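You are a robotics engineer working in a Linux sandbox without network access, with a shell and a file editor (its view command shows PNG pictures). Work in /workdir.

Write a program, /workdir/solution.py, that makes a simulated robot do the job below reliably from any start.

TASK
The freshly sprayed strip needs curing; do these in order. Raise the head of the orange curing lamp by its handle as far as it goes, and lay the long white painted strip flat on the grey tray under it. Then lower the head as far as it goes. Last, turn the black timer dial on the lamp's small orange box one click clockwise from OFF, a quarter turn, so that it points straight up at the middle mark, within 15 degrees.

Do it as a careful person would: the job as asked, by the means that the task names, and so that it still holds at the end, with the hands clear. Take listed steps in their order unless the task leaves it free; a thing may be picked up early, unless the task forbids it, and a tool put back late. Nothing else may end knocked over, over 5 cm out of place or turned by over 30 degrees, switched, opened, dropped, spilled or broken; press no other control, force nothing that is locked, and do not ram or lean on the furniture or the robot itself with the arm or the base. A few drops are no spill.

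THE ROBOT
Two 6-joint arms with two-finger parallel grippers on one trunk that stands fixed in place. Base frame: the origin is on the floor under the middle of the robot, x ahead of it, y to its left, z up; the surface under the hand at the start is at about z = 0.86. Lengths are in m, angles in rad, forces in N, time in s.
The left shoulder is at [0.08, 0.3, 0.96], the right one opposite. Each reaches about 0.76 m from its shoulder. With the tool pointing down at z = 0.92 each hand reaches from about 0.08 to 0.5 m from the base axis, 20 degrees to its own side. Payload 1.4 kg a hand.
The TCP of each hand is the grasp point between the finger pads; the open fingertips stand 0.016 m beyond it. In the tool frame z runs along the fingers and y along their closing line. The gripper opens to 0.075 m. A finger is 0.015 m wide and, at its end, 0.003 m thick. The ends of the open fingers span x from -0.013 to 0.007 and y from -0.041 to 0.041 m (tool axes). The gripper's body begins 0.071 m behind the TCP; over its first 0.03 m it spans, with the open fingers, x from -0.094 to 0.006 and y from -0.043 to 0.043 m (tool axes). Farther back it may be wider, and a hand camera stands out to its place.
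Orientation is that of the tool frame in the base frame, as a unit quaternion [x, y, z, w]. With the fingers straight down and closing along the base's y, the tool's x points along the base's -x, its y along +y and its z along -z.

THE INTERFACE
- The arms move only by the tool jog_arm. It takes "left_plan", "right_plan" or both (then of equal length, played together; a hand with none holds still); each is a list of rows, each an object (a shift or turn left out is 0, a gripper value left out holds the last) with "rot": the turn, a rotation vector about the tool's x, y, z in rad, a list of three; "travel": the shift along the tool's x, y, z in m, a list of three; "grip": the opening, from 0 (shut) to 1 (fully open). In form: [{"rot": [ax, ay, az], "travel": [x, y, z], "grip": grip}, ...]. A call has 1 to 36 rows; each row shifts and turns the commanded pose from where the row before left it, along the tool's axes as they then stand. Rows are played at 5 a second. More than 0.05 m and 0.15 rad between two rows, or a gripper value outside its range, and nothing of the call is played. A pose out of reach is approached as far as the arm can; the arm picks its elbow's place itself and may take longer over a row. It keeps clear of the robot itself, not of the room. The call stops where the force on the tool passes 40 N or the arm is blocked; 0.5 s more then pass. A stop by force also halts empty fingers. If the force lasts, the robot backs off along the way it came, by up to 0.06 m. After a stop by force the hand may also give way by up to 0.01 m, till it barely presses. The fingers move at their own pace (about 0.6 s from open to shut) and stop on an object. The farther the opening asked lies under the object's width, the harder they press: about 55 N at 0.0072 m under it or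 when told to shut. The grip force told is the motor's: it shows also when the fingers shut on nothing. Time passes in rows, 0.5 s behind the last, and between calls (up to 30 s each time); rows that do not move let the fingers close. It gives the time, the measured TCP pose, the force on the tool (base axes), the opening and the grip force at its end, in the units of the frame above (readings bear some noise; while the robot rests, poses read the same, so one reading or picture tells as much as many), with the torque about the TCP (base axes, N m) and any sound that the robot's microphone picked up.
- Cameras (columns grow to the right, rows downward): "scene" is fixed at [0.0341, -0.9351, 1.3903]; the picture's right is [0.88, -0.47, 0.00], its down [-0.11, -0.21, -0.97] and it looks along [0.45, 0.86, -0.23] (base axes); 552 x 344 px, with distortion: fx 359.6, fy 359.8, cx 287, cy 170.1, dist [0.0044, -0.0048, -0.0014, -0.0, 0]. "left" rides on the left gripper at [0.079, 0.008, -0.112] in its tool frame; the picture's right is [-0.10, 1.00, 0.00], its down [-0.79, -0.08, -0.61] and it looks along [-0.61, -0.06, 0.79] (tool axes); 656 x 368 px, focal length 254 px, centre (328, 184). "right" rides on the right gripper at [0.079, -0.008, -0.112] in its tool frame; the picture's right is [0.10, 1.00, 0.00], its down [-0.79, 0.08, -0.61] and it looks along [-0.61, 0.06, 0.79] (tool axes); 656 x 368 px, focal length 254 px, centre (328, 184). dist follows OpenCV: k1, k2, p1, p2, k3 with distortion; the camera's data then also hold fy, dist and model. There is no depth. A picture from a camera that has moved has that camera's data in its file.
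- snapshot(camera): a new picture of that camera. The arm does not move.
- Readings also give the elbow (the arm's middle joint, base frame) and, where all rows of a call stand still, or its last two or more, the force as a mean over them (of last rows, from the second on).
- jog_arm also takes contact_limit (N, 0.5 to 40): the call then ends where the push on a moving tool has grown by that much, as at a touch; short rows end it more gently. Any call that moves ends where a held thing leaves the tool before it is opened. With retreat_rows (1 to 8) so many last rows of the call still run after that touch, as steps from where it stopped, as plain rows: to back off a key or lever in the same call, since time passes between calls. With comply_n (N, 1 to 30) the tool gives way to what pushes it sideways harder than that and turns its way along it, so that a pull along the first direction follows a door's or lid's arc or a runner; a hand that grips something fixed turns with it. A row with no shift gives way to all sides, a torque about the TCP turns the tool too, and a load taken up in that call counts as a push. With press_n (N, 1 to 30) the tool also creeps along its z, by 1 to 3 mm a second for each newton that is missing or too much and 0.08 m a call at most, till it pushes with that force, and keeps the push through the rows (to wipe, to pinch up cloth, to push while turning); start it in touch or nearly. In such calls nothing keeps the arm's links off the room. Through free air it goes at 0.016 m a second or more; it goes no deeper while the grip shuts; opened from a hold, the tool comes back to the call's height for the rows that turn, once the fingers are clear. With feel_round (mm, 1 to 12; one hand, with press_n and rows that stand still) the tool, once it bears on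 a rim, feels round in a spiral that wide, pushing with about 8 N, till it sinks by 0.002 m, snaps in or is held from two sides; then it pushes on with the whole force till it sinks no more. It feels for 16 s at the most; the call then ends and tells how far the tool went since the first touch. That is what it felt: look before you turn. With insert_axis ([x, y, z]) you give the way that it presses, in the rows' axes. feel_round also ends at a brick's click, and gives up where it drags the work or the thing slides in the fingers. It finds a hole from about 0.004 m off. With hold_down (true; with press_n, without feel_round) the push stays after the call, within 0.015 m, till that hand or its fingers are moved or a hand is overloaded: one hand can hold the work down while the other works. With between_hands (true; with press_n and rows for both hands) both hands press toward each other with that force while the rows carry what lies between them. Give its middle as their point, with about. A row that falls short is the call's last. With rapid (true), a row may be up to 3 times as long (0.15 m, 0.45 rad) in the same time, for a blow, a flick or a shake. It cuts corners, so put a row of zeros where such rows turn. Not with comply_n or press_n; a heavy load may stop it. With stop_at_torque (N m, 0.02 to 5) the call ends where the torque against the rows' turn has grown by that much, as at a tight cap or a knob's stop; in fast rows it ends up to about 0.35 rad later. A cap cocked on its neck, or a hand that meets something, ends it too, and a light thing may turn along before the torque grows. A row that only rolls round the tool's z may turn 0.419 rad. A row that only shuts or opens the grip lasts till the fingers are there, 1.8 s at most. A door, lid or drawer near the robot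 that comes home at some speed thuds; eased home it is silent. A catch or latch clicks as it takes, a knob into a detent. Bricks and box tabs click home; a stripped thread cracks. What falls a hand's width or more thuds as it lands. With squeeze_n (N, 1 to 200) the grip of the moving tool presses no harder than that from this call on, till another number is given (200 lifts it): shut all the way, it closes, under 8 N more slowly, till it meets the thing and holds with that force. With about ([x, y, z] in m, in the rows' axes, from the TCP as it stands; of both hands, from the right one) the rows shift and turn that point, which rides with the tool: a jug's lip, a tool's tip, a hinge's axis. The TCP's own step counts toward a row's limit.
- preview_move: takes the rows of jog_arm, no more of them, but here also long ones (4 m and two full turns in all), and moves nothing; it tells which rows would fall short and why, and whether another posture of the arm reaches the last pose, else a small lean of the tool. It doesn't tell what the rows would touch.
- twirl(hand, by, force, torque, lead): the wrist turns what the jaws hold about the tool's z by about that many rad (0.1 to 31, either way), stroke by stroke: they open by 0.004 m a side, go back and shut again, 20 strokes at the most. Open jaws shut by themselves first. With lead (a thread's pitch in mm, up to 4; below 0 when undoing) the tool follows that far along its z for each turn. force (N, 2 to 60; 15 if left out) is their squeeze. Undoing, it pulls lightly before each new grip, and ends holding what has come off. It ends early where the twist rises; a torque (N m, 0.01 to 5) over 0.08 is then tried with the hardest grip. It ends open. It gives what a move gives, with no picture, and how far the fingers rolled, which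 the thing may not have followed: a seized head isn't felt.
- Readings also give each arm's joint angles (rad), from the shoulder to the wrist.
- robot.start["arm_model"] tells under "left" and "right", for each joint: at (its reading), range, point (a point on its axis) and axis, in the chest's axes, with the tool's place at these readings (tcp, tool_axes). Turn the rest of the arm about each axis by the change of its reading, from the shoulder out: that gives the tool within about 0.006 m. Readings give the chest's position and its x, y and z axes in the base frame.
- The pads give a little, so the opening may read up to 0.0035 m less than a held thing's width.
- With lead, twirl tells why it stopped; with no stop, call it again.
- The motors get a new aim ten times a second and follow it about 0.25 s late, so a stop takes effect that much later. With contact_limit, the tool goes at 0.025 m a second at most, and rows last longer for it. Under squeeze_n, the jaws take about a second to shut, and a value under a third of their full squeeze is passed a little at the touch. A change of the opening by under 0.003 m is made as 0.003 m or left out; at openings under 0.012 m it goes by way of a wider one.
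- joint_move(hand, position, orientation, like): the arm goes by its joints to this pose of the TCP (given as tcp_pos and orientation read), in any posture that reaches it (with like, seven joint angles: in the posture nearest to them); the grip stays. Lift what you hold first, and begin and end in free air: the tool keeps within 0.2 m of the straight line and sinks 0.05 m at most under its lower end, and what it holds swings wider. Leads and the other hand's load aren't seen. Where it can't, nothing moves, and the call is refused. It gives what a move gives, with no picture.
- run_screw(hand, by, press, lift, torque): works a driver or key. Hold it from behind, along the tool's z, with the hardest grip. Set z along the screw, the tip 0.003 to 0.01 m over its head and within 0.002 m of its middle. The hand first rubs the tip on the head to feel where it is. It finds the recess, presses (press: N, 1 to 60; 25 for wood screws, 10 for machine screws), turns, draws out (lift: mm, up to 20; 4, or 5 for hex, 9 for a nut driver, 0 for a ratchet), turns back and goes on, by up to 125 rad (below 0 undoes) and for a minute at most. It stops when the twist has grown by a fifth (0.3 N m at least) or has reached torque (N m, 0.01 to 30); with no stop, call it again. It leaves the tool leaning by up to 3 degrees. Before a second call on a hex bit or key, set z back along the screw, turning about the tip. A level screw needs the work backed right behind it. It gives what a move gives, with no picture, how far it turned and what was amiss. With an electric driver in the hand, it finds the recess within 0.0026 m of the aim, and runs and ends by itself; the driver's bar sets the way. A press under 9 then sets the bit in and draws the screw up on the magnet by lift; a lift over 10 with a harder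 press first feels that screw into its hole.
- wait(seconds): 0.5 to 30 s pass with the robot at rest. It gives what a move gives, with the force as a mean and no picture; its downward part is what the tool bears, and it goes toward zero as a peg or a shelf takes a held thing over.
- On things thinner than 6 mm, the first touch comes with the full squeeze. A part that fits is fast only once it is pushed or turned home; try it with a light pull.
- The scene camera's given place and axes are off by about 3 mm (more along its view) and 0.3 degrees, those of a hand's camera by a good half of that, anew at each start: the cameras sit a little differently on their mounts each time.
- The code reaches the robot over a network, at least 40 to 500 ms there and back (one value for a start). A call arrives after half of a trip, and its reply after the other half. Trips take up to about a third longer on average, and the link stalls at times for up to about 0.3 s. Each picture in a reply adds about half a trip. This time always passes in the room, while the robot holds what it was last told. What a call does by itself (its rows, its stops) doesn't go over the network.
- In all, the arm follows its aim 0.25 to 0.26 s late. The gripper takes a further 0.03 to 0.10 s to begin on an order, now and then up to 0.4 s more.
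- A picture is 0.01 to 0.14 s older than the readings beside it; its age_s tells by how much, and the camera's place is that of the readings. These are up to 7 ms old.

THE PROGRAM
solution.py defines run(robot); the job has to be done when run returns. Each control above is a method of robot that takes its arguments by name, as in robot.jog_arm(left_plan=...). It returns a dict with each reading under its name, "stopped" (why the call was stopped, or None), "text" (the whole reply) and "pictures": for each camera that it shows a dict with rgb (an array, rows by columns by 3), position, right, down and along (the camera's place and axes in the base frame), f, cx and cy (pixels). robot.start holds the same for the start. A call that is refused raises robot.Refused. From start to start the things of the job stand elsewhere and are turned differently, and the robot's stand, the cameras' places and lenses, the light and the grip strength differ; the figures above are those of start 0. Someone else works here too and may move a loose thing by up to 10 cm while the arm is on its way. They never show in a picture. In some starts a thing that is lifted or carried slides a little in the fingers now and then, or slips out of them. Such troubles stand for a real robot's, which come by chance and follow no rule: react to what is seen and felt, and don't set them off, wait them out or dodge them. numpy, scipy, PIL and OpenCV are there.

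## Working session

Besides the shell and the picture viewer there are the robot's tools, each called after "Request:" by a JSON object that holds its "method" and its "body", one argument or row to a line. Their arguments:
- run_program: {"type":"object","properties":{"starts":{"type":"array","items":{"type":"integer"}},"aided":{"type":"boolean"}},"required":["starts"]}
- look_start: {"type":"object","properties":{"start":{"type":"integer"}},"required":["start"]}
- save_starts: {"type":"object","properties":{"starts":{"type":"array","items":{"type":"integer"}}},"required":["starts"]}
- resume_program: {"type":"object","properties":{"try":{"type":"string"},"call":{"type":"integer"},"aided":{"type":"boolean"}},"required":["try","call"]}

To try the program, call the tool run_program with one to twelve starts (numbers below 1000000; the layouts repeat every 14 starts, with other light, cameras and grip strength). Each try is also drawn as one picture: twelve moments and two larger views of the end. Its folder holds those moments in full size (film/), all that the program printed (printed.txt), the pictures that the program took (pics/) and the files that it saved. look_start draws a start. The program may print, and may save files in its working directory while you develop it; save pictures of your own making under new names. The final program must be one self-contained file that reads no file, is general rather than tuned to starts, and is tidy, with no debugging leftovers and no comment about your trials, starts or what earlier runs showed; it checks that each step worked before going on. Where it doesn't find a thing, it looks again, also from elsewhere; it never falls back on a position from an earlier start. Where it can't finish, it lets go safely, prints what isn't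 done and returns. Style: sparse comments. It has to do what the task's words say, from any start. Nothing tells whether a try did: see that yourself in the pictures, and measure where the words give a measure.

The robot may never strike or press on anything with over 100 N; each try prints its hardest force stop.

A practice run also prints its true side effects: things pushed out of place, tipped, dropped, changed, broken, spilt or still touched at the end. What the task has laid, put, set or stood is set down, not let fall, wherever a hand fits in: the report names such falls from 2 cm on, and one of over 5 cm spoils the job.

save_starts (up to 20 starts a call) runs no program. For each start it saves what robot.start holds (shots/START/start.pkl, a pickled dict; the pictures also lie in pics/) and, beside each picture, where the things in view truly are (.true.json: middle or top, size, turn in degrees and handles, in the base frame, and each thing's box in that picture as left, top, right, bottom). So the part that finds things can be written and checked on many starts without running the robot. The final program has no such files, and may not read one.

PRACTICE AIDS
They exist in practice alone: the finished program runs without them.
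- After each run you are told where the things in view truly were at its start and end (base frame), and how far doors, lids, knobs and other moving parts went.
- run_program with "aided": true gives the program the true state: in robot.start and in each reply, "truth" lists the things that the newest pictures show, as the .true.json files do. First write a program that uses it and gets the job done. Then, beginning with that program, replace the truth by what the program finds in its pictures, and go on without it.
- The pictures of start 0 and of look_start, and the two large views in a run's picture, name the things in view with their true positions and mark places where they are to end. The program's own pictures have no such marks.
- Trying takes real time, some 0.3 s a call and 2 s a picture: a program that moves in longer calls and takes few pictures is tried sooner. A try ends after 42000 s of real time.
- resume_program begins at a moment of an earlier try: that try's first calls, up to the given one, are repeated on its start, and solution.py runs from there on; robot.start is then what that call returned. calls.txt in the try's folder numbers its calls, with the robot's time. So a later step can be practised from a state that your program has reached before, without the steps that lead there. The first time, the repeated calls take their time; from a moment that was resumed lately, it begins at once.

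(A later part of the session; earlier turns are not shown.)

```bash
cd /workdir/dev; ls -la . src; wc -l src/*; cat build.py; cat src/a_base.py
```

```text
.:
total 13476
drwxr-xr-x 3 agent agent    4096 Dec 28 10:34 .
drwxr-xr-x 7 agent agent    4096 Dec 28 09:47 ..
-rw-r--r-- 1 agent agent    3522 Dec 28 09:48 ba0.py
-rw-r--r-- 1 agent agent     449 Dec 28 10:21 build.py
-rw-r--r-- 1 agent agent    1208 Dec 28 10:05 cal.py
-rw-r--r-- 1 agent agent    1782 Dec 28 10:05 cal2.py
-rw-r--r-- 1 agent agent     463 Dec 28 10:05 cal3.py
-rw-r--r-- 1 agent agent    1583 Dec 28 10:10 fing.py
-rw-r--r-- 1 agent agent   12779 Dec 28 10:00 fit0.log
-rw-r--r-- 1 agent agent    8829 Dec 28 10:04 fit0.py
-rw-r--r-- 1 agent agent 6731187 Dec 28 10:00 fits.pkl
-rw-r--r-- 1 agent agent 6774690 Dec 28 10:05 fits2.pkl
-rw-r--r-- 1 agent agent     735 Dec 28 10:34 force.py
-rw-r--r-- 1 agent agent     703 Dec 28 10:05 g.pkl
-rw-r--r-- 1 agent agent    2313 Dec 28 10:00 geo.py
-rw-r--r-- 1 agent agent    2373 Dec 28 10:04 geo2.py
-rw-r--r-- 1 agent agent    2615 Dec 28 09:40 kin.py
-rw-r--r-- 1 agent agent    1269 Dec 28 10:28 lever.py
-rw-r--r-- 1 agent agent    1315 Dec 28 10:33 lever2.py
-rw-r--r-- 1 agent agent    1832 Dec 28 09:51 lib0.py
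-rw-r--r-- 1 agent agent     822 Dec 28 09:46 mont.py
-rw-r--r-- 1 agent agent    1167 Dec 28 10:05 rect.py
-rw-r--r-- 1 agent agent    2362 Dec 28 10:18 replay.py
-rw-r--r-- 1 agent agent  160606 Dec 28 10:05 sets.pkl
-rw-r--r-- 1 agent agent     652 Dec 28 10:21 show.py
drwxr-xr-x 2 agent agent    4096 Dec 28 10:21 src
-rw-r--r-- 1 agent agent     743 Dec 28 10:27 stiff.py
-rw-r--r-- 1 agent agent    1489 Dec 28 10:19 stripdim.py
-rw-r--r-- 1 agent agent    1049 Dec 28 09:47 zoom.py

src:
total 60
drwxr-xr-x 2 agent agent  4096 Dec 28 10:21 .
drwxr-xr-x 3 agent agent  4096 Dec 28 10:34 ..
-rw-r--r-- 1 agent agent  6241 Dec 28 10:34 a_base.py
-rw-r--r-- 1 agent agent 15478 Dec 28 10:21 b_vision.py
-rw-r--r-- 1 agent agent  9891 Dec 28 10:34 c_arm.py
-rw-r--r-- 1 agent agent  4494 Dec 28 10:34 d_job.py
-rw-r--r-- 1 agent agent  1809 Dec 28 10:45 hook.py
-rw-r--r-- 1 agent agent  1950 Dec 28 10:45 x1.py
  164 src/a_base.py
  289 src/b_vision.py
  189 src/c_arm.py
   97 src/d_job.py
   36 src/hook.py
   31 src/x1.py
  806 total
import sys
d='/workdir/dev/src/'
mode=sys.argv[1]
s=''.join(open(d+n+'.py').read() for n in('a_base','b_vision','c_arm','d_job'))
if mode!='final':
    k="        surprise = (x - prior) @ information @ (x - prior)\n"
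    assert k in s
    s=s.replace(k,k+"        self.dbg.append((part, pixels, agree, surprise))\n")
    s+=open(d+'hook.py').read()+open(d+mode+'.py').read()
open('/workdir/solution.py','w').write(s)
compile(s,'solution.py','exec')
"""Cure the sprayed strip: lamp head up, strip onto the tray, head down, timer on.

All is planned in the lamp's frame: origin on the bench under the middle of the lamp head,
x toward the column, z up. Edges seen by the hand cameras feed one Kalman filter, which holds
where the things are and how far each arm's readings are off.
"""
import cv2
import numpy as np
from numpy.linalg import inv, norm
from scipy.spatial.transform import Rotation

# The lamp's parts as boxes in its own frame; HEAD and HANDLE as they stand when fully raised.
TRAY = np.array([[-.1292, -.1988, 0], [.2072, .1988, .0145]])
LABEL = np.array([[-.1222, -.0651, .015], [-.0973, .0651, .015]])
COLUMN = np.array([[.165, -.0188, .015], [.2045, .0188, .533]])
HEAD = np.array([[-.078, -.1795, .370], [.0812, .1795, .4187]])
HANDLE = np.array([[-.122, -.06, .388], [-.078, .06, .402]])
TIMER = np.array([[-.12, .202, 0], [0, .312, .172]])
PANEL = np.array([[-.12, .214, .017], [-.12, .3, .103]])
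DISPLAY = np.array([[-.12, .2118, .122], [-.12, .3022, .1482]])
DIAL = np.array([[-.147, .239, .042], [-.12, .275, .078]])
HEAD_TRAVEL = .1
CURED_AREA = np.array([.08, .17])

# The strip about its middle, and the mixer from the corner of its foot that faces the lamp.
STRIP = np.array([[-.14, -.033, -.0095], [.14, .033, .0095]])
CONSOLE = np.array([[0, 0, 0], [.04, .3, .115]])
CONSOLE_SLOPE = np.array([[.04, 0, 0], [.08, .3, .165]])
MIXER = np.array([[.075, 0, 0], [.36, .3, .33]])
BENCH = np.array([[0, -2, -.8], [1, 2, 0]])
PAINT, GLARE = .0008, .5  # the white coat's thickness (m), and how far it shines over its edge (px)

UPPER_ARM, FOREARM, WRIST_LINK = .264, .252, .074
WRIST = np.array([-.0444, 0, -.1665])
STIFFNESS = np.array([80, 80, 80, 10, 10, 10])
FLEX = .0003  # m/N by which the links bend, unseen by the readings
OPENING = .075
UP = np.array([0., 0, 1])
RANDOM = np.random.default_rng(0)


class Unfinished(Exception):
    pass


def vec(*parts):
    return np.stack(np.broadcast_arrays(*parts), -1).astype(float)


def dot(a, b):
    return (a * b).sum(-1)


def unit(v):
    return v / np.maximum(norm(v, axis=-1, keepdims=True), 1e-12)


def frame(place=(0, 0, 0), rotvec=(0, 0, 0)):
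    place, rotvec = np.broadcast_arrays(np.asarray(place, float), np.asarray(rotvec, float))
    pose = np.tile(np.eye(4), place.shape[:-1] + (1, 1))
    turns = Rotation.from_rotvec(rotvec.reshape(-1, 3).copy()).as_matrix()
    pose[..., :3, :3] = turns.reshape(*place.shape, 3)
    pose[..., :3, 3] = place
    return pose


def rotvec_of(pose):
    turns = Rotation.from_matrix(pose[..., :3, :3].reshape(-1, 3, 3))
    return turns.as_rotvec().reshape(pose.shape[:-2] + (3,))


def place_of(pose):
    return pose[..., :3, 3]


def apply(pose, points):
    return points @ np.swapaxes(pose[..., :3, :3], -1, -2) + pose[..., None, :3, 3]


def tool(place, yaw=0, tilt=0, roll=0):
    """Fingers down, leaned toward the heading `yaw` by `tilt`, rolled about them (degrees)."""
    return (frame(place, np.radians(vec(0, 0, yaw)))
            @ frame(rotvec=np.radians(vec(0, 180 - np.asarray(tilt), 0)))
            @ frame(rotvec=np.radians(vec(0, 0, roll))))


def between(a, b, shares):
    a, b, shares = a[..., None, :, :], b[..., None, :, :], np.asarray(shares)[:, None]
    poses = a @ frame(rotvec=shares * rotvec_of(inv(a) @ b))
    poses[..., :3, 3] = place_of(a) + shares * (place_of(b) - place_of(a))
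    return poses


def corners(box):
    return np.array([[x, y, z] for x in box[:, 0] for y in box[:, 1] for z in box[:, 2]])


def distance(points, box):
    x, y, z = (np.maximum(box[0, i] - points[..., i], points[..., i] - box[1, i]) for i in range(3))
    outside = np.sqrt(np.maximum(x, 0) ** 2 + np.maximum(y, 0) ** 2 + np.maximum(z, 0) ** 2)
    return outside + np.minimum(np.maximum(np.maximum(x, y), z), 0)


def peril(gap, scale=.007):
    return np.exp(-np.maximum(gap, 0) / scale) + 3 * np.maximum(-gap, 0) / scale


def minimise(cost, guess, spread, rounds=12, count=150):
    """Cross-entropy search; `cost` takes a batch of candidates."""
    best = mean = np.array(guess, float)
    spread = np.array(spread, float)
    for _ in range(rounds):
        tries = np.vstack([best, mean, mean + spread * RANDOM.normal(size=(count, len(mean)))])
        elite = tries[np.argsort(cost(tries))[:count // 8]]
        best, mean, spread = elite[0], elite.mean(0), .35 * spread + .65 * elite.std(0)
    return best


class Belief:
    """Named groups of unknowns with one joint Gaussian over them all."""

    def __init__(self):
        self.x, self.cov, self.slots = np.zeros(0), np.zeros((0, 0)), {}

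    def __getitem__(self, name):
        return self.x[self.slots[name]]

    def reset(self, name, mean, sigma):
        if name not in self.slots:
            self.slots[name] = slice(len(self.x), len(self.x) + len(sigma))
            self.x, self.cov = np.pad(self.x, (0, len(sigma))), np.pad(self.cov, (0, len(sigma)))
        slot = self.slots[name]
        self.x[slot] = mean
        self.cov[slot] = self.cov[:, slot] = 0
        self.loosen(name, sigma)

    def loosen(self, name, sigma):
        self.cov[self.slots[name], self.slots[name]] += np.diag(np.square(sigma))

    def sigma(self, name):
        return np.sqrt(np.diag(self.cov)[self.slots[name]])

    def knows(self, name):
        return self.sigma(name).max() < .5

    def pose(self, name, x=None):
        """The lamp in the base frame; anything else in the lamp's frame."""
        v = (self.x if x is None else x)[..., self.slots[name]]
        if name == "head":
            return frame(v * -UP)
        if name == "bench":
            return frame(v * [1, 0, 0])
        if name == "mixer":
            return frame(vec(v[..., 0], v[..., 1], 0))
        pose = frame(v[..., :3], v[..., 3:4] * UP)
        return pose @ frame(rotvec=vec(v[..., 4], v[..., 5], 0)) if name == "strip" else pose

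    def solids(self):
        head, mixer, bench = (place_of(self.pose(name)) for name in ("head", "mixer", "bench"))
        return dict(bench=BENCH + bench, tray=TRAY, column=COLUMN, timer=TIMER, dial=DIAL,
                    head=HEAD + head, handle=HANDLE + head, console=CONSOLE + mixer,
                    slope=CONSOLE_SLOPE + mixer, mixer=MIXER + mixer)
```

```bash
cd /workdir/dev; cat src/b_vision.py
```

```text
def line(a, b, outward, contrast, step=.006):
    """Points along an edge, each with its tangent, its outward side and the contrast to expect
    from outside to inside, as weights on brightness, warmth and redness."""
    a, b = np.array(a, float), np.array(b, float)
    length, tangent = norm(b - a), unit(b - a)
    spots = np.linspace(.003, length - .003, int(np.clip(length / step, 4, 30)))
    return np.array([[a + s * tangent, tangent, outward, contrast] for s in spots])


def border(box, contrast):
    """The four edges of a flat box, or of a box's top."""
    i, j = (1, 2) if box[0, 0] == box[1, 0] else (0, 1)
    edges = []
    for across, along in ((i, j), (j, i)):
        for end in (0, 1):
            a, b = box[1].copy(), box[1].copy()
            a[across] = b[across] = box[end, across]
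            a[along] = box[0, along]
            edges.append(line(a, b, np.eye(3)[across] * (2 * end - 1), contrast))
    return edges


def outline(box, eye, contrast):
    facing = [eye < box[0], eye > box[1]]
    edges = []
    for along, i, j in ((0, 1, 2), (1, 0, 2), (2, 0, 1)):
        for end_i, end_j in np.ndindex(2, 2):
            a, outward = box[0].copy(), np.zeros(3)
            a[i], a[j] = box[end_i, i], box[end_j, j]
            outward[i], outward[j] = 2 * end_i - 1, 2 * end_j - 1
            b = a.copy()
            b[along] = box[1, along]
            if facing[end_i][i] != facing[end_j][j] and b[2] > LABEL[1, 2]:
                edges.append(line(a, b, outward, contrast, .012))
    return edges


def edges_of(part, eye):
    if part == "lamp":
        edges = border(LABEL, (0, 2, 0)) + border(TRAY, (.1, -4, 0))
        if eye[0] < TIMER[0, 0] - .03:
            edges += border(PANEL, (1, -2, -4)) + border(DISPLAY, (0, 0, -5))
        return edges + outline(COLUMN, eye, (0, -6, 0))
    if part == "head":
        return outline(HEAD, eye, (-.5, 0, 4))
    if part == "strip":
        return border(STRIP + PAINT * UP, (2, -1.5, 0))
    if part == "mixer":
        return [line((0, 0, 0), (.3, 0, 0), (0, -1, 0), (0, -3, 0)),
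                line((0, 0, 0), (0, .2, 0), (-1, 0, 0), (0, -3, 0))]
    if part == "bench":
        return [line((0, y, 0), (0, y + .3, 0), (-1, 0, 0), (2, 0, 0)) for y in (-.2, .1, .4)]
    fingers = [((-.01364, .0375, .006), (-.03369, .0375, -.025), (0, -1, 0)),
               ((.008, .03903, .012), (.008, .04341, -.012), (0, 1, 0)),
               ((.008, .04703, -.022), (.008, .05621, -.044), (0, 1, 0))]
    return [line(*np.multiply(edge, (1, side, 1)), (-1, 0, 0), .003)
            for edge in fingers for side in (1, -1)]


def finger_hulls(opening):
    tip = [[.008, 0, .017], [-.008, 0, .017], [.008, .003, .017]]
    waist = [[.009, .006, -.018], [-.03, 0, -.018], [.008, 0, -.018]]
    root = [[.009, .024, -.052]] + [[x, y, -.07] for x in (.008, -.07) for y in (0, .024)]
    return [(np.array(hull) + [0, opening / 2, 0]) * [1, side, 1]
            for hull in (tip + waist, waist + root) for side in (1, -1)]


def sample(image, pixels):
    grid = np.clip(pixels, -9, 9999).reshape(-1, pixels.shape[-2], 2).astype(np.float32)
    values = cv2.remap(image, grid, None, cv2.INTER_LINEAR, borderMode=cv2.BORDER_REPLICATE)
    return values.reshape(*pixels.shape[:-1], -1)


class Picture:
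    """A hand camera's picture; fitting a part to it updates the belief."""

    def __init__(self, arm, shot):
        self.arm, self.belief, self.reading = arm, arm.belief, arm.reading()
        self.focal, self.centre = shot["f"], np.array([shot["cx"], shot["cy"]]) - .5
        axes = np.transpose([shot["right"], shot["down"], shot["along"]])
        self.mount = inv(self.reading) @ frame(shot["position"], rotvec_of(axes))
        self.rgb = cv2.GaussianBlur(np.asarray(shot["rgb"], np.float32), (0, 0), .7)
        red, green, blue = np.log(self.rgb + 8).transpose(2, 0, 1)
        self.features = np.dstack([(red + green + blue) / 3, red - blue, red - green])
        self.hidden = self.gripper_mask(arm.opening())
        self.belief.reset("play", 0, np.array([2.4, .8, .5, .5, 1, 1, .3, .3, .3]) / 1000)

    def gripper_mask(self, opening):
        body = corners(np.array([[-.094, -.044, -.101], [.008, .044, -.07]]))
        rail = corners(np.array([[-.01, -.037, -.075], [.008, .024, -.062]])) + [0, opening / 2, 0]
        mask = np.zeros(self.rgb.shape[:2], np.uint8)
        for hull in finger_hulls(opening) + [body, rail * [1, self.arm.sign, 1]]:
            pixels = self.pixels(apply(inv(self.mount), hull)).round().astype(np.int32)
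            cv2.fillConvexPoly(mask, cv2.convexHull(pixels), 1)
        mask = cv2.dilate(mask, np.ones((15, 15), np.uint8))
        mask[:3] = mask[-3:] = mask[:, :3] = mask[:, -3:] = 1
        return mask.astype(np.float32)

    def pixels(self, points):
        return points[..., :2] / np.maximum(points[..., 2:], 1e-3) * self.focal + self.centre

    def camera(self, part="lamp", x=None):
        """The camera's pose in the frame of a part."""
        x = self.belief.x if x is None else x
        error = x[..., self.belief.slots[self.arm.side + " camera"]]
        camera = frame(error[..., :3]) @ self.mount @ frame(rotvec=error[..., 3:])
        if part == "fingers":
            return camera
        camera = self.arm.actual(self.reading, x) @ camera
        return camera if part == "lamp" else inv(self.belief.pose(part, x)) @ camera

    def project(self, points, part="lamp", x=None):
        return self.pixels(apply(inv(self.camera(part, x)), points))

    def visible(self, points, part="lamp", x=None):
        if part == "fingers":
            return np.ones(len(points), bool)
        seen = apply(inv(self.camera(part, x)), points)
        clear = (seen[:, 2] > .03) & (sample(self.hidden, self.pixels(seen)[:, None]).ravel() < .5)
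        solids = self.belief.solids()
        screens = [("lamp", solids[name]) for name in ("timer", "dial", "column")]
        screens += [("head", HEAD), ("head", HANDLE)]
        if part != "strip" and self.belief.knows("strip"):
            screens.append(("strip", STRIP))
        for owner, box in screens:
            camera = self.camera(owner, x)
            rays = seen @ camera[:3, :3].T + 1e-12
            limits = (box + [[.001], [-.001]] - place_of(camera))[:, None] / rays
            enter, leave = limits.min(0).max(1), limits.max(0).min(1)
            clear &= (enter > leave) | (enter < 0) | (enter > 1 - .004 / norm(rays, axis=1))
        return clear

    def expected(self, part, x):
        """Visible edge points of a part, their normals in the picture, contrasts, and how many
        of them share each one's edge."""
        edges = edges_of(part, place_of(self.camera(part, x)))
        owner = np.repeat(np.arange(len(edges)), [len(edge) for edge in edges])
        edges = np.concatenate(edges)
        keep = self.visible(edges[:, 0], part, x)
        points, tangent, outward, contrast = edges[keep].transpose(1, 0, 2)
        pixels = self.project(points, part, x)
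        normal = unit(self.project(points + 1e-4 * tangent, part, x) - pixels)[:, ::-1] * [1, -1]
        away = self.project(points + 1e-4 * outward, part, x) - pixels
        normal *= np.sign(dot(away, normal))[:, None]
        return points, normal, contrast, np.bincount(owner[keep], minlength=1)[owner[keep]]

    def linearise(self, points, normal, part, x):
        pixels = self.project(points, part, np.vstack([x, x + 1e-5 * np.eye(len(x))]))
        return pixels[0], dot(pixels[1:] - pixels[0], normal).T / 1e-5

    def search(self, part, limit):
        """Annealed random search for the state under which the part's edges show best."""
        prior = x = self.belief.x
        points, normal, _, _ = self.expected(part, x)
        if len(points) < 10:
            return x
        root = np.linalg.cholesky(self.belief.cov)
        slopes = self.linearise(points, normal, part, x)[1] @ root / np.sqrt(len(points))
        _, spread, ways = np.linalg.svd(slopes, full_matrices=False)
        spread, ways = np.maximum(spread[:6], 1e-6), ways[:6] @ root.T
        ways *= np.minimum(1.3, limit / spread)[:, None]
        tries = RANDOM.normal(size=(1200, 6))
        for reach in (7, 7, 6, 5, 4, 4, 3, 3, 2, 2):
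            if reach > min(spread[0], limit) + 1:
                continue
            points, normal, contrast, peers = self.expected(part, x)
            if len(points) < 10:
                break
            smooth = cv2.GaussianBlur(self.features, (0, 0), reach / 2.5)
            pixels = self.project(points, part, prior + tries @ ways)
            step = sample(smooth, pixels - reach * normal) - sample(smooth, pixels + reach * normal)
            shown = np.tanh(np.maximum(dot(step, contrast), 0))
            shown *= 1 - sample(self.hidden, pixels)[..., 0]
            score = np.average(shown, 1, peers ** -.5) - .004 * dot(tries, tries)
            elite = tries[np.argsort(-score)[:40]]
            x = prior + elite[0] @ ways
            scatter = .35 * np.cov(elite.T) + 1e-4 * np.eye(6)
            jitter = RANDOM.multivariate_normal(np.zeros(6), scatter, 600)
            tries = np.vstack([elite[0], elite[RANDOM.integers(0, 40, 600)] + jitter])
        return x

    def match(self, pixels, normal, contrast, reach):
        """How far along its normal each edge point really lies, and the contrast there."""
        offsets = np.arange(-reach - 3, reach + 3.1, .5)
        scan = pixels[:, None] + offsets[:, None] * normal[:, None]
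        scans = np.array([scan + side * normal[:, None, ::-1] * [1, -1] for side in (-1.5, 0, 1.5)])
        profile = dot(sample(self.features, scans).mean(0), contrast[:, None])
        colour = sample(self.rgb, scans).mean(0)
        step = profile[:, 3:-9] - profile[:, 9:-3]
        rows = np.arange(len(pixels))
        at = np.argmax(step * (1 - .3 * (offsets[6:-6] / reach) ** 2), 1) + 6
        strength = step[rows, at - 6]
        change = colour[rows, at + 5] - colour[rows, at - 5]
        slope = np.gradient(dot(colour, change[:, None]), axis=1)
        at += np.argmax(slope[rows[:, None], at[:, None] + np.arange(-3, 4)], 1) - 3
        a, b, c = (slope[rows, at + k] for k in (-1, 0, 1))
        peak = np.clip(.5 * (a - c) / np.minimum(a - 2 * b + c, -1e-6), -1, 1)
        return offsets[at] + .5 * peak, strength

    def fit(self, part, limit=40, least=.65):
        """Fit a part, searching about `limit` pixels around; keep the fit only if it is good."""
        prior, information = self.belief.x, inv(self.belief.cov)
        x = self.search(part, limit)
        for reach in (5, 4, 3, 2, 2):
            points, normal, contrast, peers = self.expected(part, x)
            if len(points) < 15:
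                return False
            pixels, slopes = self.linearise(points, normal, part, x)
            offset, strength = self.match(pixels, normal, contrast, reach)
            offset -= GLARE if part == "strip" else 0
            change = np.zeros(len(x))
            for _ in range(5):
                miss = offset - slopes @ change
                weight = (strength > .25) / (.09 + .03 * peers) / (1 + (4 * miss / reach) ** 2) ** 2
                total = information + slopes.T @ (slopes * weight[:, None])
                pull = slopes.T @ (weight * offset) - information @ (x - prior)
                change = np.linalg.solve(total, pull)
            x = x + change
        agree = (strength > .25) & (np.abs(miss) < 1)
        surprise = (x - prior) @ information @ (x - prior)
        if agree.mean() < least or surprise > 60:
            return False
        cov = inv(total)
        self.belief.x, self.belief.cov = x, (cov + cov.T) / 2
        return True

    def find_lamp(self, bench_height):
        """Start from the yellow warning label on the tray's front edge."""
        _, warmth, redness = self.features.transpose(2, 0, 1)
        yellow = ((warmth - 2 * redness > .75) & (self.hidden < .5)).astype(np.uint8)
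        yellow = cv2.morphologyEx(yellow, cv2.MORPH_CLOSE, np.ones((5, 5), np.uint8))
        blobs = cv2.findContours(yellow, cv2.RETR_EXTERNAL, cv2.CHAIN_APPROX_NONE)[0]
        camera = self.reading @ self.mount
        for blob in sorted(blobs, key=cv2.contourArea, reverse=True)[:6]:
            rays = vec(*((blob[:, 0] - self.centre) / self.focal).T, 1) @ camera[:3, :3].T
            spots = place_of(camera) + rays * (bench_height + .015 - camera[2, 3]) / rays[:, 2:]
            middle, size, angle = cv2.minAreaRect(spots[:, :2].astype(np.float32))
            if not (.08 < max(size) < .2 and .012 < min(size) < .06):
                continue
            yaw = np.radians((angle + 90 * (size[0] > size[1]) + 90) % 180 - 90)
            origin = frame((*middle, bench_height), yaw * UP) @ frame((-LABEL[:, 0].mean(), 0, 0))
            self.belief.reset("lamp", (*place_of(origin), yaw), (.1, .1, .01, .3))
            if self.fit("lamp", 12):
                return True
        return False

    def strip_candidate(self, floor):
        """The best match of the strip's outline in a view from above, if it lay at this height."""
        cell, reach = .003, 140
        centre = self.camera() @ [0, 0, .2, 1]
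        steps = np.arange(-reach, reach + 1) * cell
        ground = vec(centre[0] + steps, centre[1] + steps[:, None], floor + 2 * STRIP[1, 2])
        flat = ground.reshape(-1, 3)
        seen = np.concatenate([self.visible(chunk) for chunk in np.array_split(flat, 4)])
        white = sample(self.features, self.project(ground)) @ [2, -1.5, 0]
        on_tray = distance(ground * [1, 1, 0], TRAY) <= 0
        allowed = on_tray if floor else ~on_tray & (ground[..., 0] > self.belief["bench"] - .02)
        layers = np.dstack([white, seen.reshape(white.shape), allowed]).astype(np.float32)
        half_length, half_width = np.round(STRIP[1, :2] / cell).astype(int)
        best = (-np.inf, None)
        for angle in range(-90, 90, 3):
            turn = cv2.getRotationMatrix2D((reach, reach), angle, 1)
            white, seen, allowed = cv2.split(cv2.warpAffine(layers, turn, layers.shape[:2]))
            sides = []
            for axis, half, span in ((0, half_width, (2 * half_length, 1)),
                                     (1, half_length, (1, 2 * half_width))):
                for way in (1, -1):
                    step = np.roll(white, 2 * way, axis) - np.roll(white, -2 * way, axis)
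                    known = np.roll(seen, 2, axis) * np.roll(seen, -2, axis)
                    edge = cv2.blur(known * (np.clip(step / .6, 0, 1) - .4), span)
                    sides.append(np.roll(edge, -way * half, axis))
            score = 1.5 * np.minimum(*sides[:2]) + .25 * sum(sides) - (allowed < .5)
            row, column = np.unravel_index(score.argmax(), score.shape)
            if score[row, column] > best[0]:
                spot = centre[:2] + cell * (cv2.invertAffineTransform(turn) @ [column, row, 1] - reach)
                best = (score[row, column], (*spot, floor + STRIP[1, 2], np.radians(angle), 0, 0))
        return best

    def find_strip(self):
        before = self.belief.x.copy(), self.belief.cov.copy()
        candidates = [self.strip_candidate(floor) for floor in (0, TRAY[1, 2])]
        for score, pose in sorted(candidates, reverse=True):
            self.belief.reset("strip", pose, (.04, .04, .0005, .2, .005, .003))
            if score > .3 and self.fit("strip", 4, .75):
                return True
        self.belief.x, self.belief.cov = before
        return False
```

```bash
cd /workdir/dev; cat src/c_arm.py src/d_job.py src/hook.py src/x1.py
```

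```text
def hand_shape(opening, sign):
    """Balls (centre, radius) that cover the hand, in the tool frame."""
    finger = [[.003, 0, .012], [-.005, 0, .012], [.004, .001, -.005], [-.017, 0, -.005],
              [.004, .007, -.028], [-.033, .002, -.028], [.004, .013, -.04], [.004, .02, -.052],
              [-.025, .02, -.055], [-.055, .02, -.06], [.004, .02, -.07], [-.03, .02, -.07],
              [-.066, .02, -.07]]
    balls = [[x, side * (y + opening / 2), z, .004] for x, y, z in finger for side in (1, -1)]
    balls += [[x, y, -.086, .018] for x in (-.01, -.044, -.078) for y in (-.028, 0, .028)]
    balls += [[-.044, 0, -.125, .042], [.086, sign * .008, -.121, .03], [.035, 0, -.12, .02]]
    return np.array(balls)


class Arm:
    """One arm. Poses are true poses in the lamp's frame unless they are called readings."""

    def __init__(self, robot, side, belief):
        self.robot, self.side, self.belief, self.reply = robot, side, belief, robot.start
        self.sign = 1 if side == "left" else -1
        points = apply(frame(robot.start["chest position"]),
                       np.array(robot.start["arm_model"][side]["point"]))
        self.base = vec(points[0, 0], points[0, 1], points[1, 2])
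        self.aim = self.reading()
        points, axes, _ = self.posture(self.aim)
        self.lever = np.cross(axes, place_of(self.aim) - points)
        belief.reset(side + " joints", np.radians([0, .25, .3, .4, 0, 0]),
                     np.radians([.9, 1.1, 1.1, 3, 1.8, 3.5]))
        belief.reset(side + " shift", 0, [.003] * 3)
        belief.reset(side + " camera", 0, [.0015] * 3 + [.003] * 3)

    def reading(self):
        turn = Rotation.from_quat(self.reply[self.side + "_orientation"])
        return frame(self.reply[self.side + "_tcp_pos"], turn.as_rotvec())

    def opening(self):
        return self.reply[self.side + "_grip_width"]

    def force(self):
        return np.array(self.reply[self.side + "_contact_force"])

    def lookout(self, yaw=0, tilt=30):
        """A reading close to the shoulder and short of the bench, from which the work is seen."""
        return tool(self.base + [.23, -.05 * self.sign, .12], yaw, tilt)

    def posture(self, pose):
        """Points and axes of the six joints, and about how far the pose is within reach."""
        x, y, z = (pose[..., :3, i] for i in range(3))
        wrist = pose[..., :3, :3] @ WRIST + place_of(pose)
        out = unit((wrist - self.base) * [1, 1, 0])
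        side = np.cross(UP, out)
        link = unit(z - dot(z, side)[..., None] * side)
        shoulder, knuckle = self.base + .02 * out, wrist - WRIST_LINK * link
        span, way = norm(knuckle - shoulder, axis=-1, keepdims=True), unit(knuckle - shoulder)
        along = (UPPER_ARM ** 2 - FOREARM ** 2 + span ** 2) / (2 * span)
        height = np.sqrt(np.maximum(UPPER_ARM ** 2 - along ** 2, 0))
        elbow = shoulder + along * way + height * np.cross(way, side)
        swivel, forearm = np.cross(link, side), unit(knuckle - elbow)
        bend = np.arctan2(dot(np.cross(forearm, link), side), dot(forearm, link))
        roll = np.arctan2(dot(y, swivel), -dot(x, swivel))
        slack = np.min([.51 - span[..., 0], span[..., 0] - .12, .15 * (1.78 - bend),
                        .15 * (bend + 1.29), .15 * (2.05 - np.abs(roll)),
                        .15 * (np.arccos(np.abs(dot(z, side))) - .15), dot(wrist - self.base, out) - .05], 0)
        points = np.stack(np.broadcast_arrays(self.base, shoulder, elbow, knuckle, wrist, wrist), -2)
        return points, np.stack(np.broadcast_arrays(UP, side, side, side, swivel, z), -2), slack

    def skewed(self, pose, offsets):
        points, axes, _ = self.posture(pose)
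        for i in reversed(range(6)):
            point = points[..., i, :]
            turn = frame(point, axes[..., i, :] * offsets[..., i, None])
            turn[..., :3, 3] -= dot(turn[..., :3, :3], point[..., None, :])
            pose = turn @ pose
        return pose

    def actual(self, reading, x):
        joints, shift, play = (x[..., self.belief.slots[name]]
                               for name in (self.side + " joints", self.side + " shift", "play"))
        moved = frame(shift + play[..., 6:] - joints @ self.lever)
        return inv(self.belief.pose("lamp", x)) @ moved @ self.skewed(reading, joints + play[..., :6])

    def unshifted(self):
        joints, shift = self.belief[self.side + " joints"], self.belief[self.side + " shift"]
        return frame(joints @ self.lever - shift) @ self.belief.pose("lamp")

    def reading_for(self, pose):
        return self.skewed(self.unshifted() @ pose, -self.belief[self.side + " joints"])

    def pose(self):
        return inv(self.unshifted()) @ self.skewed(self.reading(), self.belief[self.side + " joints"])

    def slack(self, poses):
        return np.minimum(self.posture(self.reading_for(poses))[2],
                          self.posture(self.unshifted() @ poses)[2])

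    def give(self, readings):
        """How far each joint yields for each newton that the hand pushes upward with."""
        points, axes, _ = self.posture(readings)
        return np.cross(axes, place_of(readings)[..., None, :] - points)[..., 2] / STIFFNESS

    def straining(self, poses, force):
        """The command under which the hand, held at these poses, pushes upward with this force."""
        readings = self.reading_for(poses)
        return self.skewed(readings, force * self.give(readings))

    def clearances(self, poses, opening=OPENING, ignore=()):
        """For each solid, how far hand, wrist and forearm stay from it."""
        hand = hand_shape(opening, self.sign)
        points, axes, _ = self.posture(self.unshifted() @ poses)
        elbow, knuckle, wrist = (points[..., i, :] for i in (2, 3, 4))
        arm = [wrist, wrist + .06 * axes[..., 4, :]]
        arm += [knuckle + share * (elbow - knuckle) for share in (0, .2, .4, .6, .8, 1)]
        arm = apply(inv(self.unshifted()), np.stack(arm, -2))
        balls = np.concatenate([apply(poses, hand[:, :3]), arm], -2)
        radii = np.r_[hand[:, 3], [.04] * 8]
        gaps = [distance(balls, box) for name, box in self.belief.solids().items() if name not in ignore]
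        if "strip" not in ignore and self.belief.knows("strip"):
            gaps.append(distance(apply(inv(self.belief.pose("strip")), balls), STRIP))
        return (np.array(gaps) - radii).min(-1)

    def risk(self, poses, opening=OPENING, ignore=(), scale=.007):
        return (peril(self.clearances(poses, opening, ignore), scale).sum(0)
                + peril(self.slack(poses), .004))

    def feasible(self, poses, opening=OPENING, ignore=()):
        return self.clearances(poses, opening, ignore).min() > 0 and self.slack(poses).min() > 0

    def play(self, rows, **options):
        for first in range(0, len(rows), 36):
            self.reply = self.robot.jog_arm(**{self.side + "_plan": rows[first:first + 36]}, **options)
            if self.reply["stopped"]:
                self.aim = self.reading()
                return False
        return True

    def steer(self, readings, step=.035, turn=.12, **options):
        """Lead the commanded pose through these readings. False if the arm was stopped."""
        rows = []
        for goal in readings:
            change = inv(self.aim) @ goal
            count = int(max(norm(place_of(change)) / step, norm(rotvec_of(change)) / turn)) + 1
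            for pose in between(self.aim, goal, np.arange(1, count + 1) / count):
                change, self.aim = inv(self.aim) @ pose, pose
                rows.append({"travel": place_of(change).tolist(), "rot": rotvec_of(change).tolist()})
        self.aim = frame(place_of(self.aim), rotvec_of(self.aim))
        return self.play(rows + [{}], **options)

    def move(self, poses, **options):
        return self.steer(self.reading_for(np.reshape(poses, (-1, 4, 4))), **options)

    def travel(self, goal):
        """Go through free air by way of two points chosen to keep clear of everything."""
        start, opening = self.pose(), self.opening()

        def route(v):
            v = v.reshape(-1, 2, 4)
            vias = start @ frame(rotvec=v[..., 3:] * rotvec_of(inv(start) @ goal))
            vias[..., :3, 3] = v[..., :3]
            stops = np.stack(np.broadcast_arrays(start, vias[:, 0], vias[:, 1], goal), 1)
            return between(stops[:, :-1], stops[:, 1:], np.arange(1, 7) / 6).reshape(len(v), -1, 4, 4)

        def cost(v):
            poses = route(v)
            before = np.concatenate([np.broadcast_to(start, poses[:, :1].shape), poses[:, :-1]], 1)
            steps = norm((poses - before)[..., :3, :] * [.1, .1, .1, 1], axis=(-2, -1))
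            return dot(steps, 1 + 30 * self.risk(poses, opening, scale=.012)) + 5 * dot(steps, steps)

        guess = np.c_[place_of(between(start, goal, [1 / 3, 2 / 3])), [1 / 3, 2 / 3]].ravel()
        if self.risk(route(guess), opening, scale=.012).max() > .1:
            guess = minimise(cost, guess, [.06, .06, .06, .2] * 2, 8, 80)
        return self.move(route(guess)[0, 5::6])

    def settle(self, pose, tolerance=.0012):
        """Shift the command until the soft joints have really brought the hand to the pose."""
        for _ in range(6):
            wanted, reading = self.reading_for(pose), self.reading()
            miss, twist = place_of(wanted) - place_of(reading), rotvec_of(wanted @ inv(reading))
            if norm(miss) < tolerance and norm(twist) < 12 * tolerance:
                return True
            aim = frame(rotvec=twist) @ self.aim
            aim[:3, 3] = place_of(self.aim) + miss
            self.steer([aim])
        return False

    def grip(self, opening, **options):
        return self.play([{"grip": opening / OPENING}, {}, {}], **options)

    def look(self):
        return Picture(self, self.robot.snapshot(camera=self.side)["pictures"][self.side])


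class Job:
    def __init__(self, robot):
        self.robot, self.belief = robot, Belief()
        self.belief.reset("lamp", 0, [1] * 4)
        self.belief.reset("head", HEAD_TRAVEL / 2, [.035])
        self.belief.reset("strip", 0, [1] * 6)
        self.belief.reset("bench", TRAY[0, 0] - .1, [.03])
        self.belief.reset("mixer", (TRAY[0, 0] - .03, TIMER[1, 1] + .26), [.04] * 2)
        self.belief.reset("play", 0, [.001] * 9)
        self.left, self.right = Arm(robot, "left", self.belief), Arm(robot, "right", self.belief)

    def survey(self):
        for arm in (self.left, self.right):
            Picture(arm, self.robot.start["pictures"][arm.side]).fit("fingers")
            arm.steer([frame((0, 0, .03)) @ arm.aim, frame((-.08, 0, .04)) @ arm.aim, arm.lookout()])
        height = self.right.base[2] - .1
        for yaw, tilt in ((0, 30), (20, 35), (-20, 35), (45, 35), (0, 50), (-40, 30)):
            self.right.steer([self.right.lookout(yaw, tilt)])
            picture = self.right.look()
            if picture.find_lamp(height):
                picture.fit("bench")
                return
        raise Unfinished("the lamp was not found")

    def handle_height(self):
        return HANDLE[:, 2].mean() - self.belief["head"][0]

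    def see_head(self):
        picture = self.right.look()
        return picture.fit("lamp") and picture.fit("head")

    def find_head(self):
        for y, z, tilt in ((0, .32, 60), (-.06, .28, 65), (.06, .26, 55), (0, .34, 70)):
            self.right.travel(tool((-.26, y, z), 0, tilt))
            if self.see_head():
                return
        raise Unfinished("the lamp head was not found")

    def handle_grip(self, end):
        """The wrist is soft, so the hand is swung sideways to give the load a short lever."""
        arm = self.right
        heights = np.array([[self.handle_height()], [end]])

        def grips(v, back=0):
            return tool(vec(HANDLE[0, 0] + .007 - back, v[..., 0], heights), v[..., 1], 90, -90)

        def cost(v):
            poses = grips(v)
            strained = arm.straining(poses, 35 if end > heights[0, 0] else -20)
            return (300 * np.abs(arm.give(arm.reading_for(poses))).max((0, 2))
                    + arm.risk(poses[0], .03, ("handle",), .004) + peril(arm.slack(poses[1]), .004)
                    + peril(arm.slack(grips(v, .04)[0]) + .005, .004)
                    + peril(arm.posture(strained)[2].min(0) + .005, .004)
                    + peril(.035 - np.abs(v[:, 0]), .003))

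        return grips(minimise(cost, (0, -35), (.015, 12))[None])[0, 0]

    def slide_handle(self, grip, end):
        """Lean on the handle, harder while it stays put, until it stands against its stop."""
        arm, way = self.right, np.sign(end - grip[2, 3])
        push, height, stalls = 6, grip[2, 3], 0
        for _ in range(40):
            lead = np.clip((end - height) * way / 3, .003, .008)
            held = frame((height + way * lead - grip[2, 3]) * UP) @ grip
            if not arm.steer([arm.straining(held, way * push)], step=.012):
                break
            before, height = height, arm.pose()[2, 3] - way * push * FLEX
            if (height - before) * way < .002:
                stalls += (end - height) * way < .006
                push += 4 if push < 22 and way > 0 else 2
            if stalls > 1 or push > 44:
                break
        arm.move(frame((arm.pose()[2, 3] - way * push * FLEX * (not arm.reply["stopped"]) - grip[2, 3]) * UP) @ grip)

    def move_head(self, slide):
        arm, end = self.right, HANDLE[:, 2].mean() - slide
        arm.grip(.045)
        self.find_head()
        for _ in range(4):
            grip = self.handle_grip(end)
            arm.travel(frame((-.05, 0, 0)) @ grip)
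            self.see_head()
            grip[2, 3] = self.handle_height()
            arm.settle(frame((-.035, 0, 0)) @ grip, .003)
            arm.move(grip, step=.015)
            arm.settle(grip, .002)
            arm.grip(0)
            if .008 < arm.opening() < .022:
                self.slide_handle(grip, end)
            arm.grip(.045)
            self.belief.reset("head", HANDLE[:, 2].mean() - arm.pose()[2, 3], [.012])
            arm.steer([frame(self.belief.pose("lamp")[:3, 0] * -.055) @ arm.aim])
            if not self.see_head():
                self.find_head()
            if abs(self.belief["head"][0] - slide) < .004:
                return
        raise Unfinished("the lamp head does not go to its stop")


# ---- development hook
import pickle, time
np.set_printoptions(precision=1, suppress=True, linewidth=170)
_OUT = open('dev.txt', 'w'); say = print
def print(*a): say(*a, file=_OUT); _OUT.flush()
LOG = []; PICS = []; VERB = 1
def TRUTH(rep): return {t['name']: t for t in rep.get('truth') or []}
_play = Arm.play
def play(self, rows, **o):
    aim = self.aim
    r = _play(self, rows, **o)
    now = self.reading()
    LOG.append(dict(side=self.side, aim=aim, rep={k: v for k, v in self.reply.items() if k != 'pictures'}, o=o))
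    if VERB or not r:
        print(' ', self.side[0], 't%.1f' % self.reply['time_s'], 'n%d' % len(rows), 'at', place_of(self.pose()) * 1000, 'lag', (place_of(now) - place_of(aim)) * 1000,
              np.degrees(rotvec_of(now @ inv(aim))), 'F', self.force(), 'w%.1f' % (self.opening() * 1000), (self.reply['stopped'] or '')[:75], self.reply.get('sound') or '')
    return r
Arm.play = play
_init = Picture.__init__
def init(self, arm, shot):
    _init(self, arm, shot); self.dbg = []
    PICS.append((self, dict(side=arm.side, rep={k: v for k, v in arm.reply.items() if k != 'pictures'}, pic=shot, x=self.belief.x.copy(), cov=self.belief.cov.copy(), slots=self.belief.slots)))
Picture.__init__ = init
_fit = Picture.fit
def fit(self, part, *a, **k):
    n = len(self.dbg); r = _fit(self, part, *a, **k)
    d = self.dbg[-1] if len(self.dbg) > n else None
    v = self.belief[part] if part in self.belief.slots else self.belief[self.arm.side + ' camera'][:3]
    print('    pic', len(PICS) - 1, part, 'OK' if r else 'FAIL', d and 'q%.2f n%d s%.0f' % (d[2].mean(), len(d[2]), d[3]), v[:3] * 1000, np.degrees(v[3:]))
    return r
Picture.fit = fit
def dump():
    for p, d in PICS: d['dbg'] = p.dbg
    pickle.dump(dict(log=LOG, pics=[d for _, d in PICS]), open('log.pkl', 'wb'))
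def run(robot):
    j=Job(robot);R=j.right;b=j.belief
    try:
        j.survey();j.move_head(0);print('UP')
        for pitch,swing,mode in((90,76,0),(90,62,0),(90,45,0),(112,62,0),(125,55,0),(90,70,1),(90,70,2),(90,70,3)):
            hold=lambda be,dx=0:tool((-.115+dx,0,.395),0,pitch,-90)@frame(rotvec=np.radians(vec(0,be,0)))
            be=np.arange(-10,55.);A=R.posture(R.reading_for(hold(be)))[1];sw=np.degrees(np.arcsin(np.abs(dot(A[:,5],A[:,1]))));be=be[np.abs(sw-swing).argmin()]
            print('RAMP',pitch,swing,mode,be,R.give(R.reading_for(hold(be)))*1000)
            R.move(hold(be,-.05));R.settle(hold(be,-.035),.003);R.move(hold(be),step=.015);R.settle(hold(be),.003);R.grip(0)
            if mode==0 or mode==3:
                R.steer([R.straining(hold(be),12)],step=.012)
                for F in np.arange(13,46,1 if mode==0 else 4.):
                    ok=R.steer([R.straining(hold(be),F)],step=.03)
                    if ok: ok=R.play([{},{},{}])
                    print('F',F,R.reply.get('right_mean force'))
                    if not ok or R.force()[2]>-.25*F: break
            elif mode==1:
                R.steer([R.straining(hold(be),20)],step=.012)
                for k in range(3):
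                    ok=R.play([{}]*15,press_n=30,insert_axis=(R.aim[:3,:3].T@UP).tolist());print(R.reply['text'].split('stops so')[-1][-400:],R.reply.get('right_mean force'))
                    if not ok: break
            else:
                ok=R.steer([R.straining(hold(be),F) for F in np.arange(2,46,1.5)],step=.02);print(R.reply['stopped'])
            for k in range(4):
                R.play([{},{},{}]);f=R.reply['right_mean force'][2]
                if abs(f)<6: break
                T=R.reading();R.aim=R.skewed(T,-f*R.give(T));R.steer([T],step=.015)
            R.aim=R.reading()
            R.grip(.045);R.steer([frame((-.05,0,0))@R.aim])
    except Unfinished as e: print('UNFINISHED',e)
    finally: dump()
```

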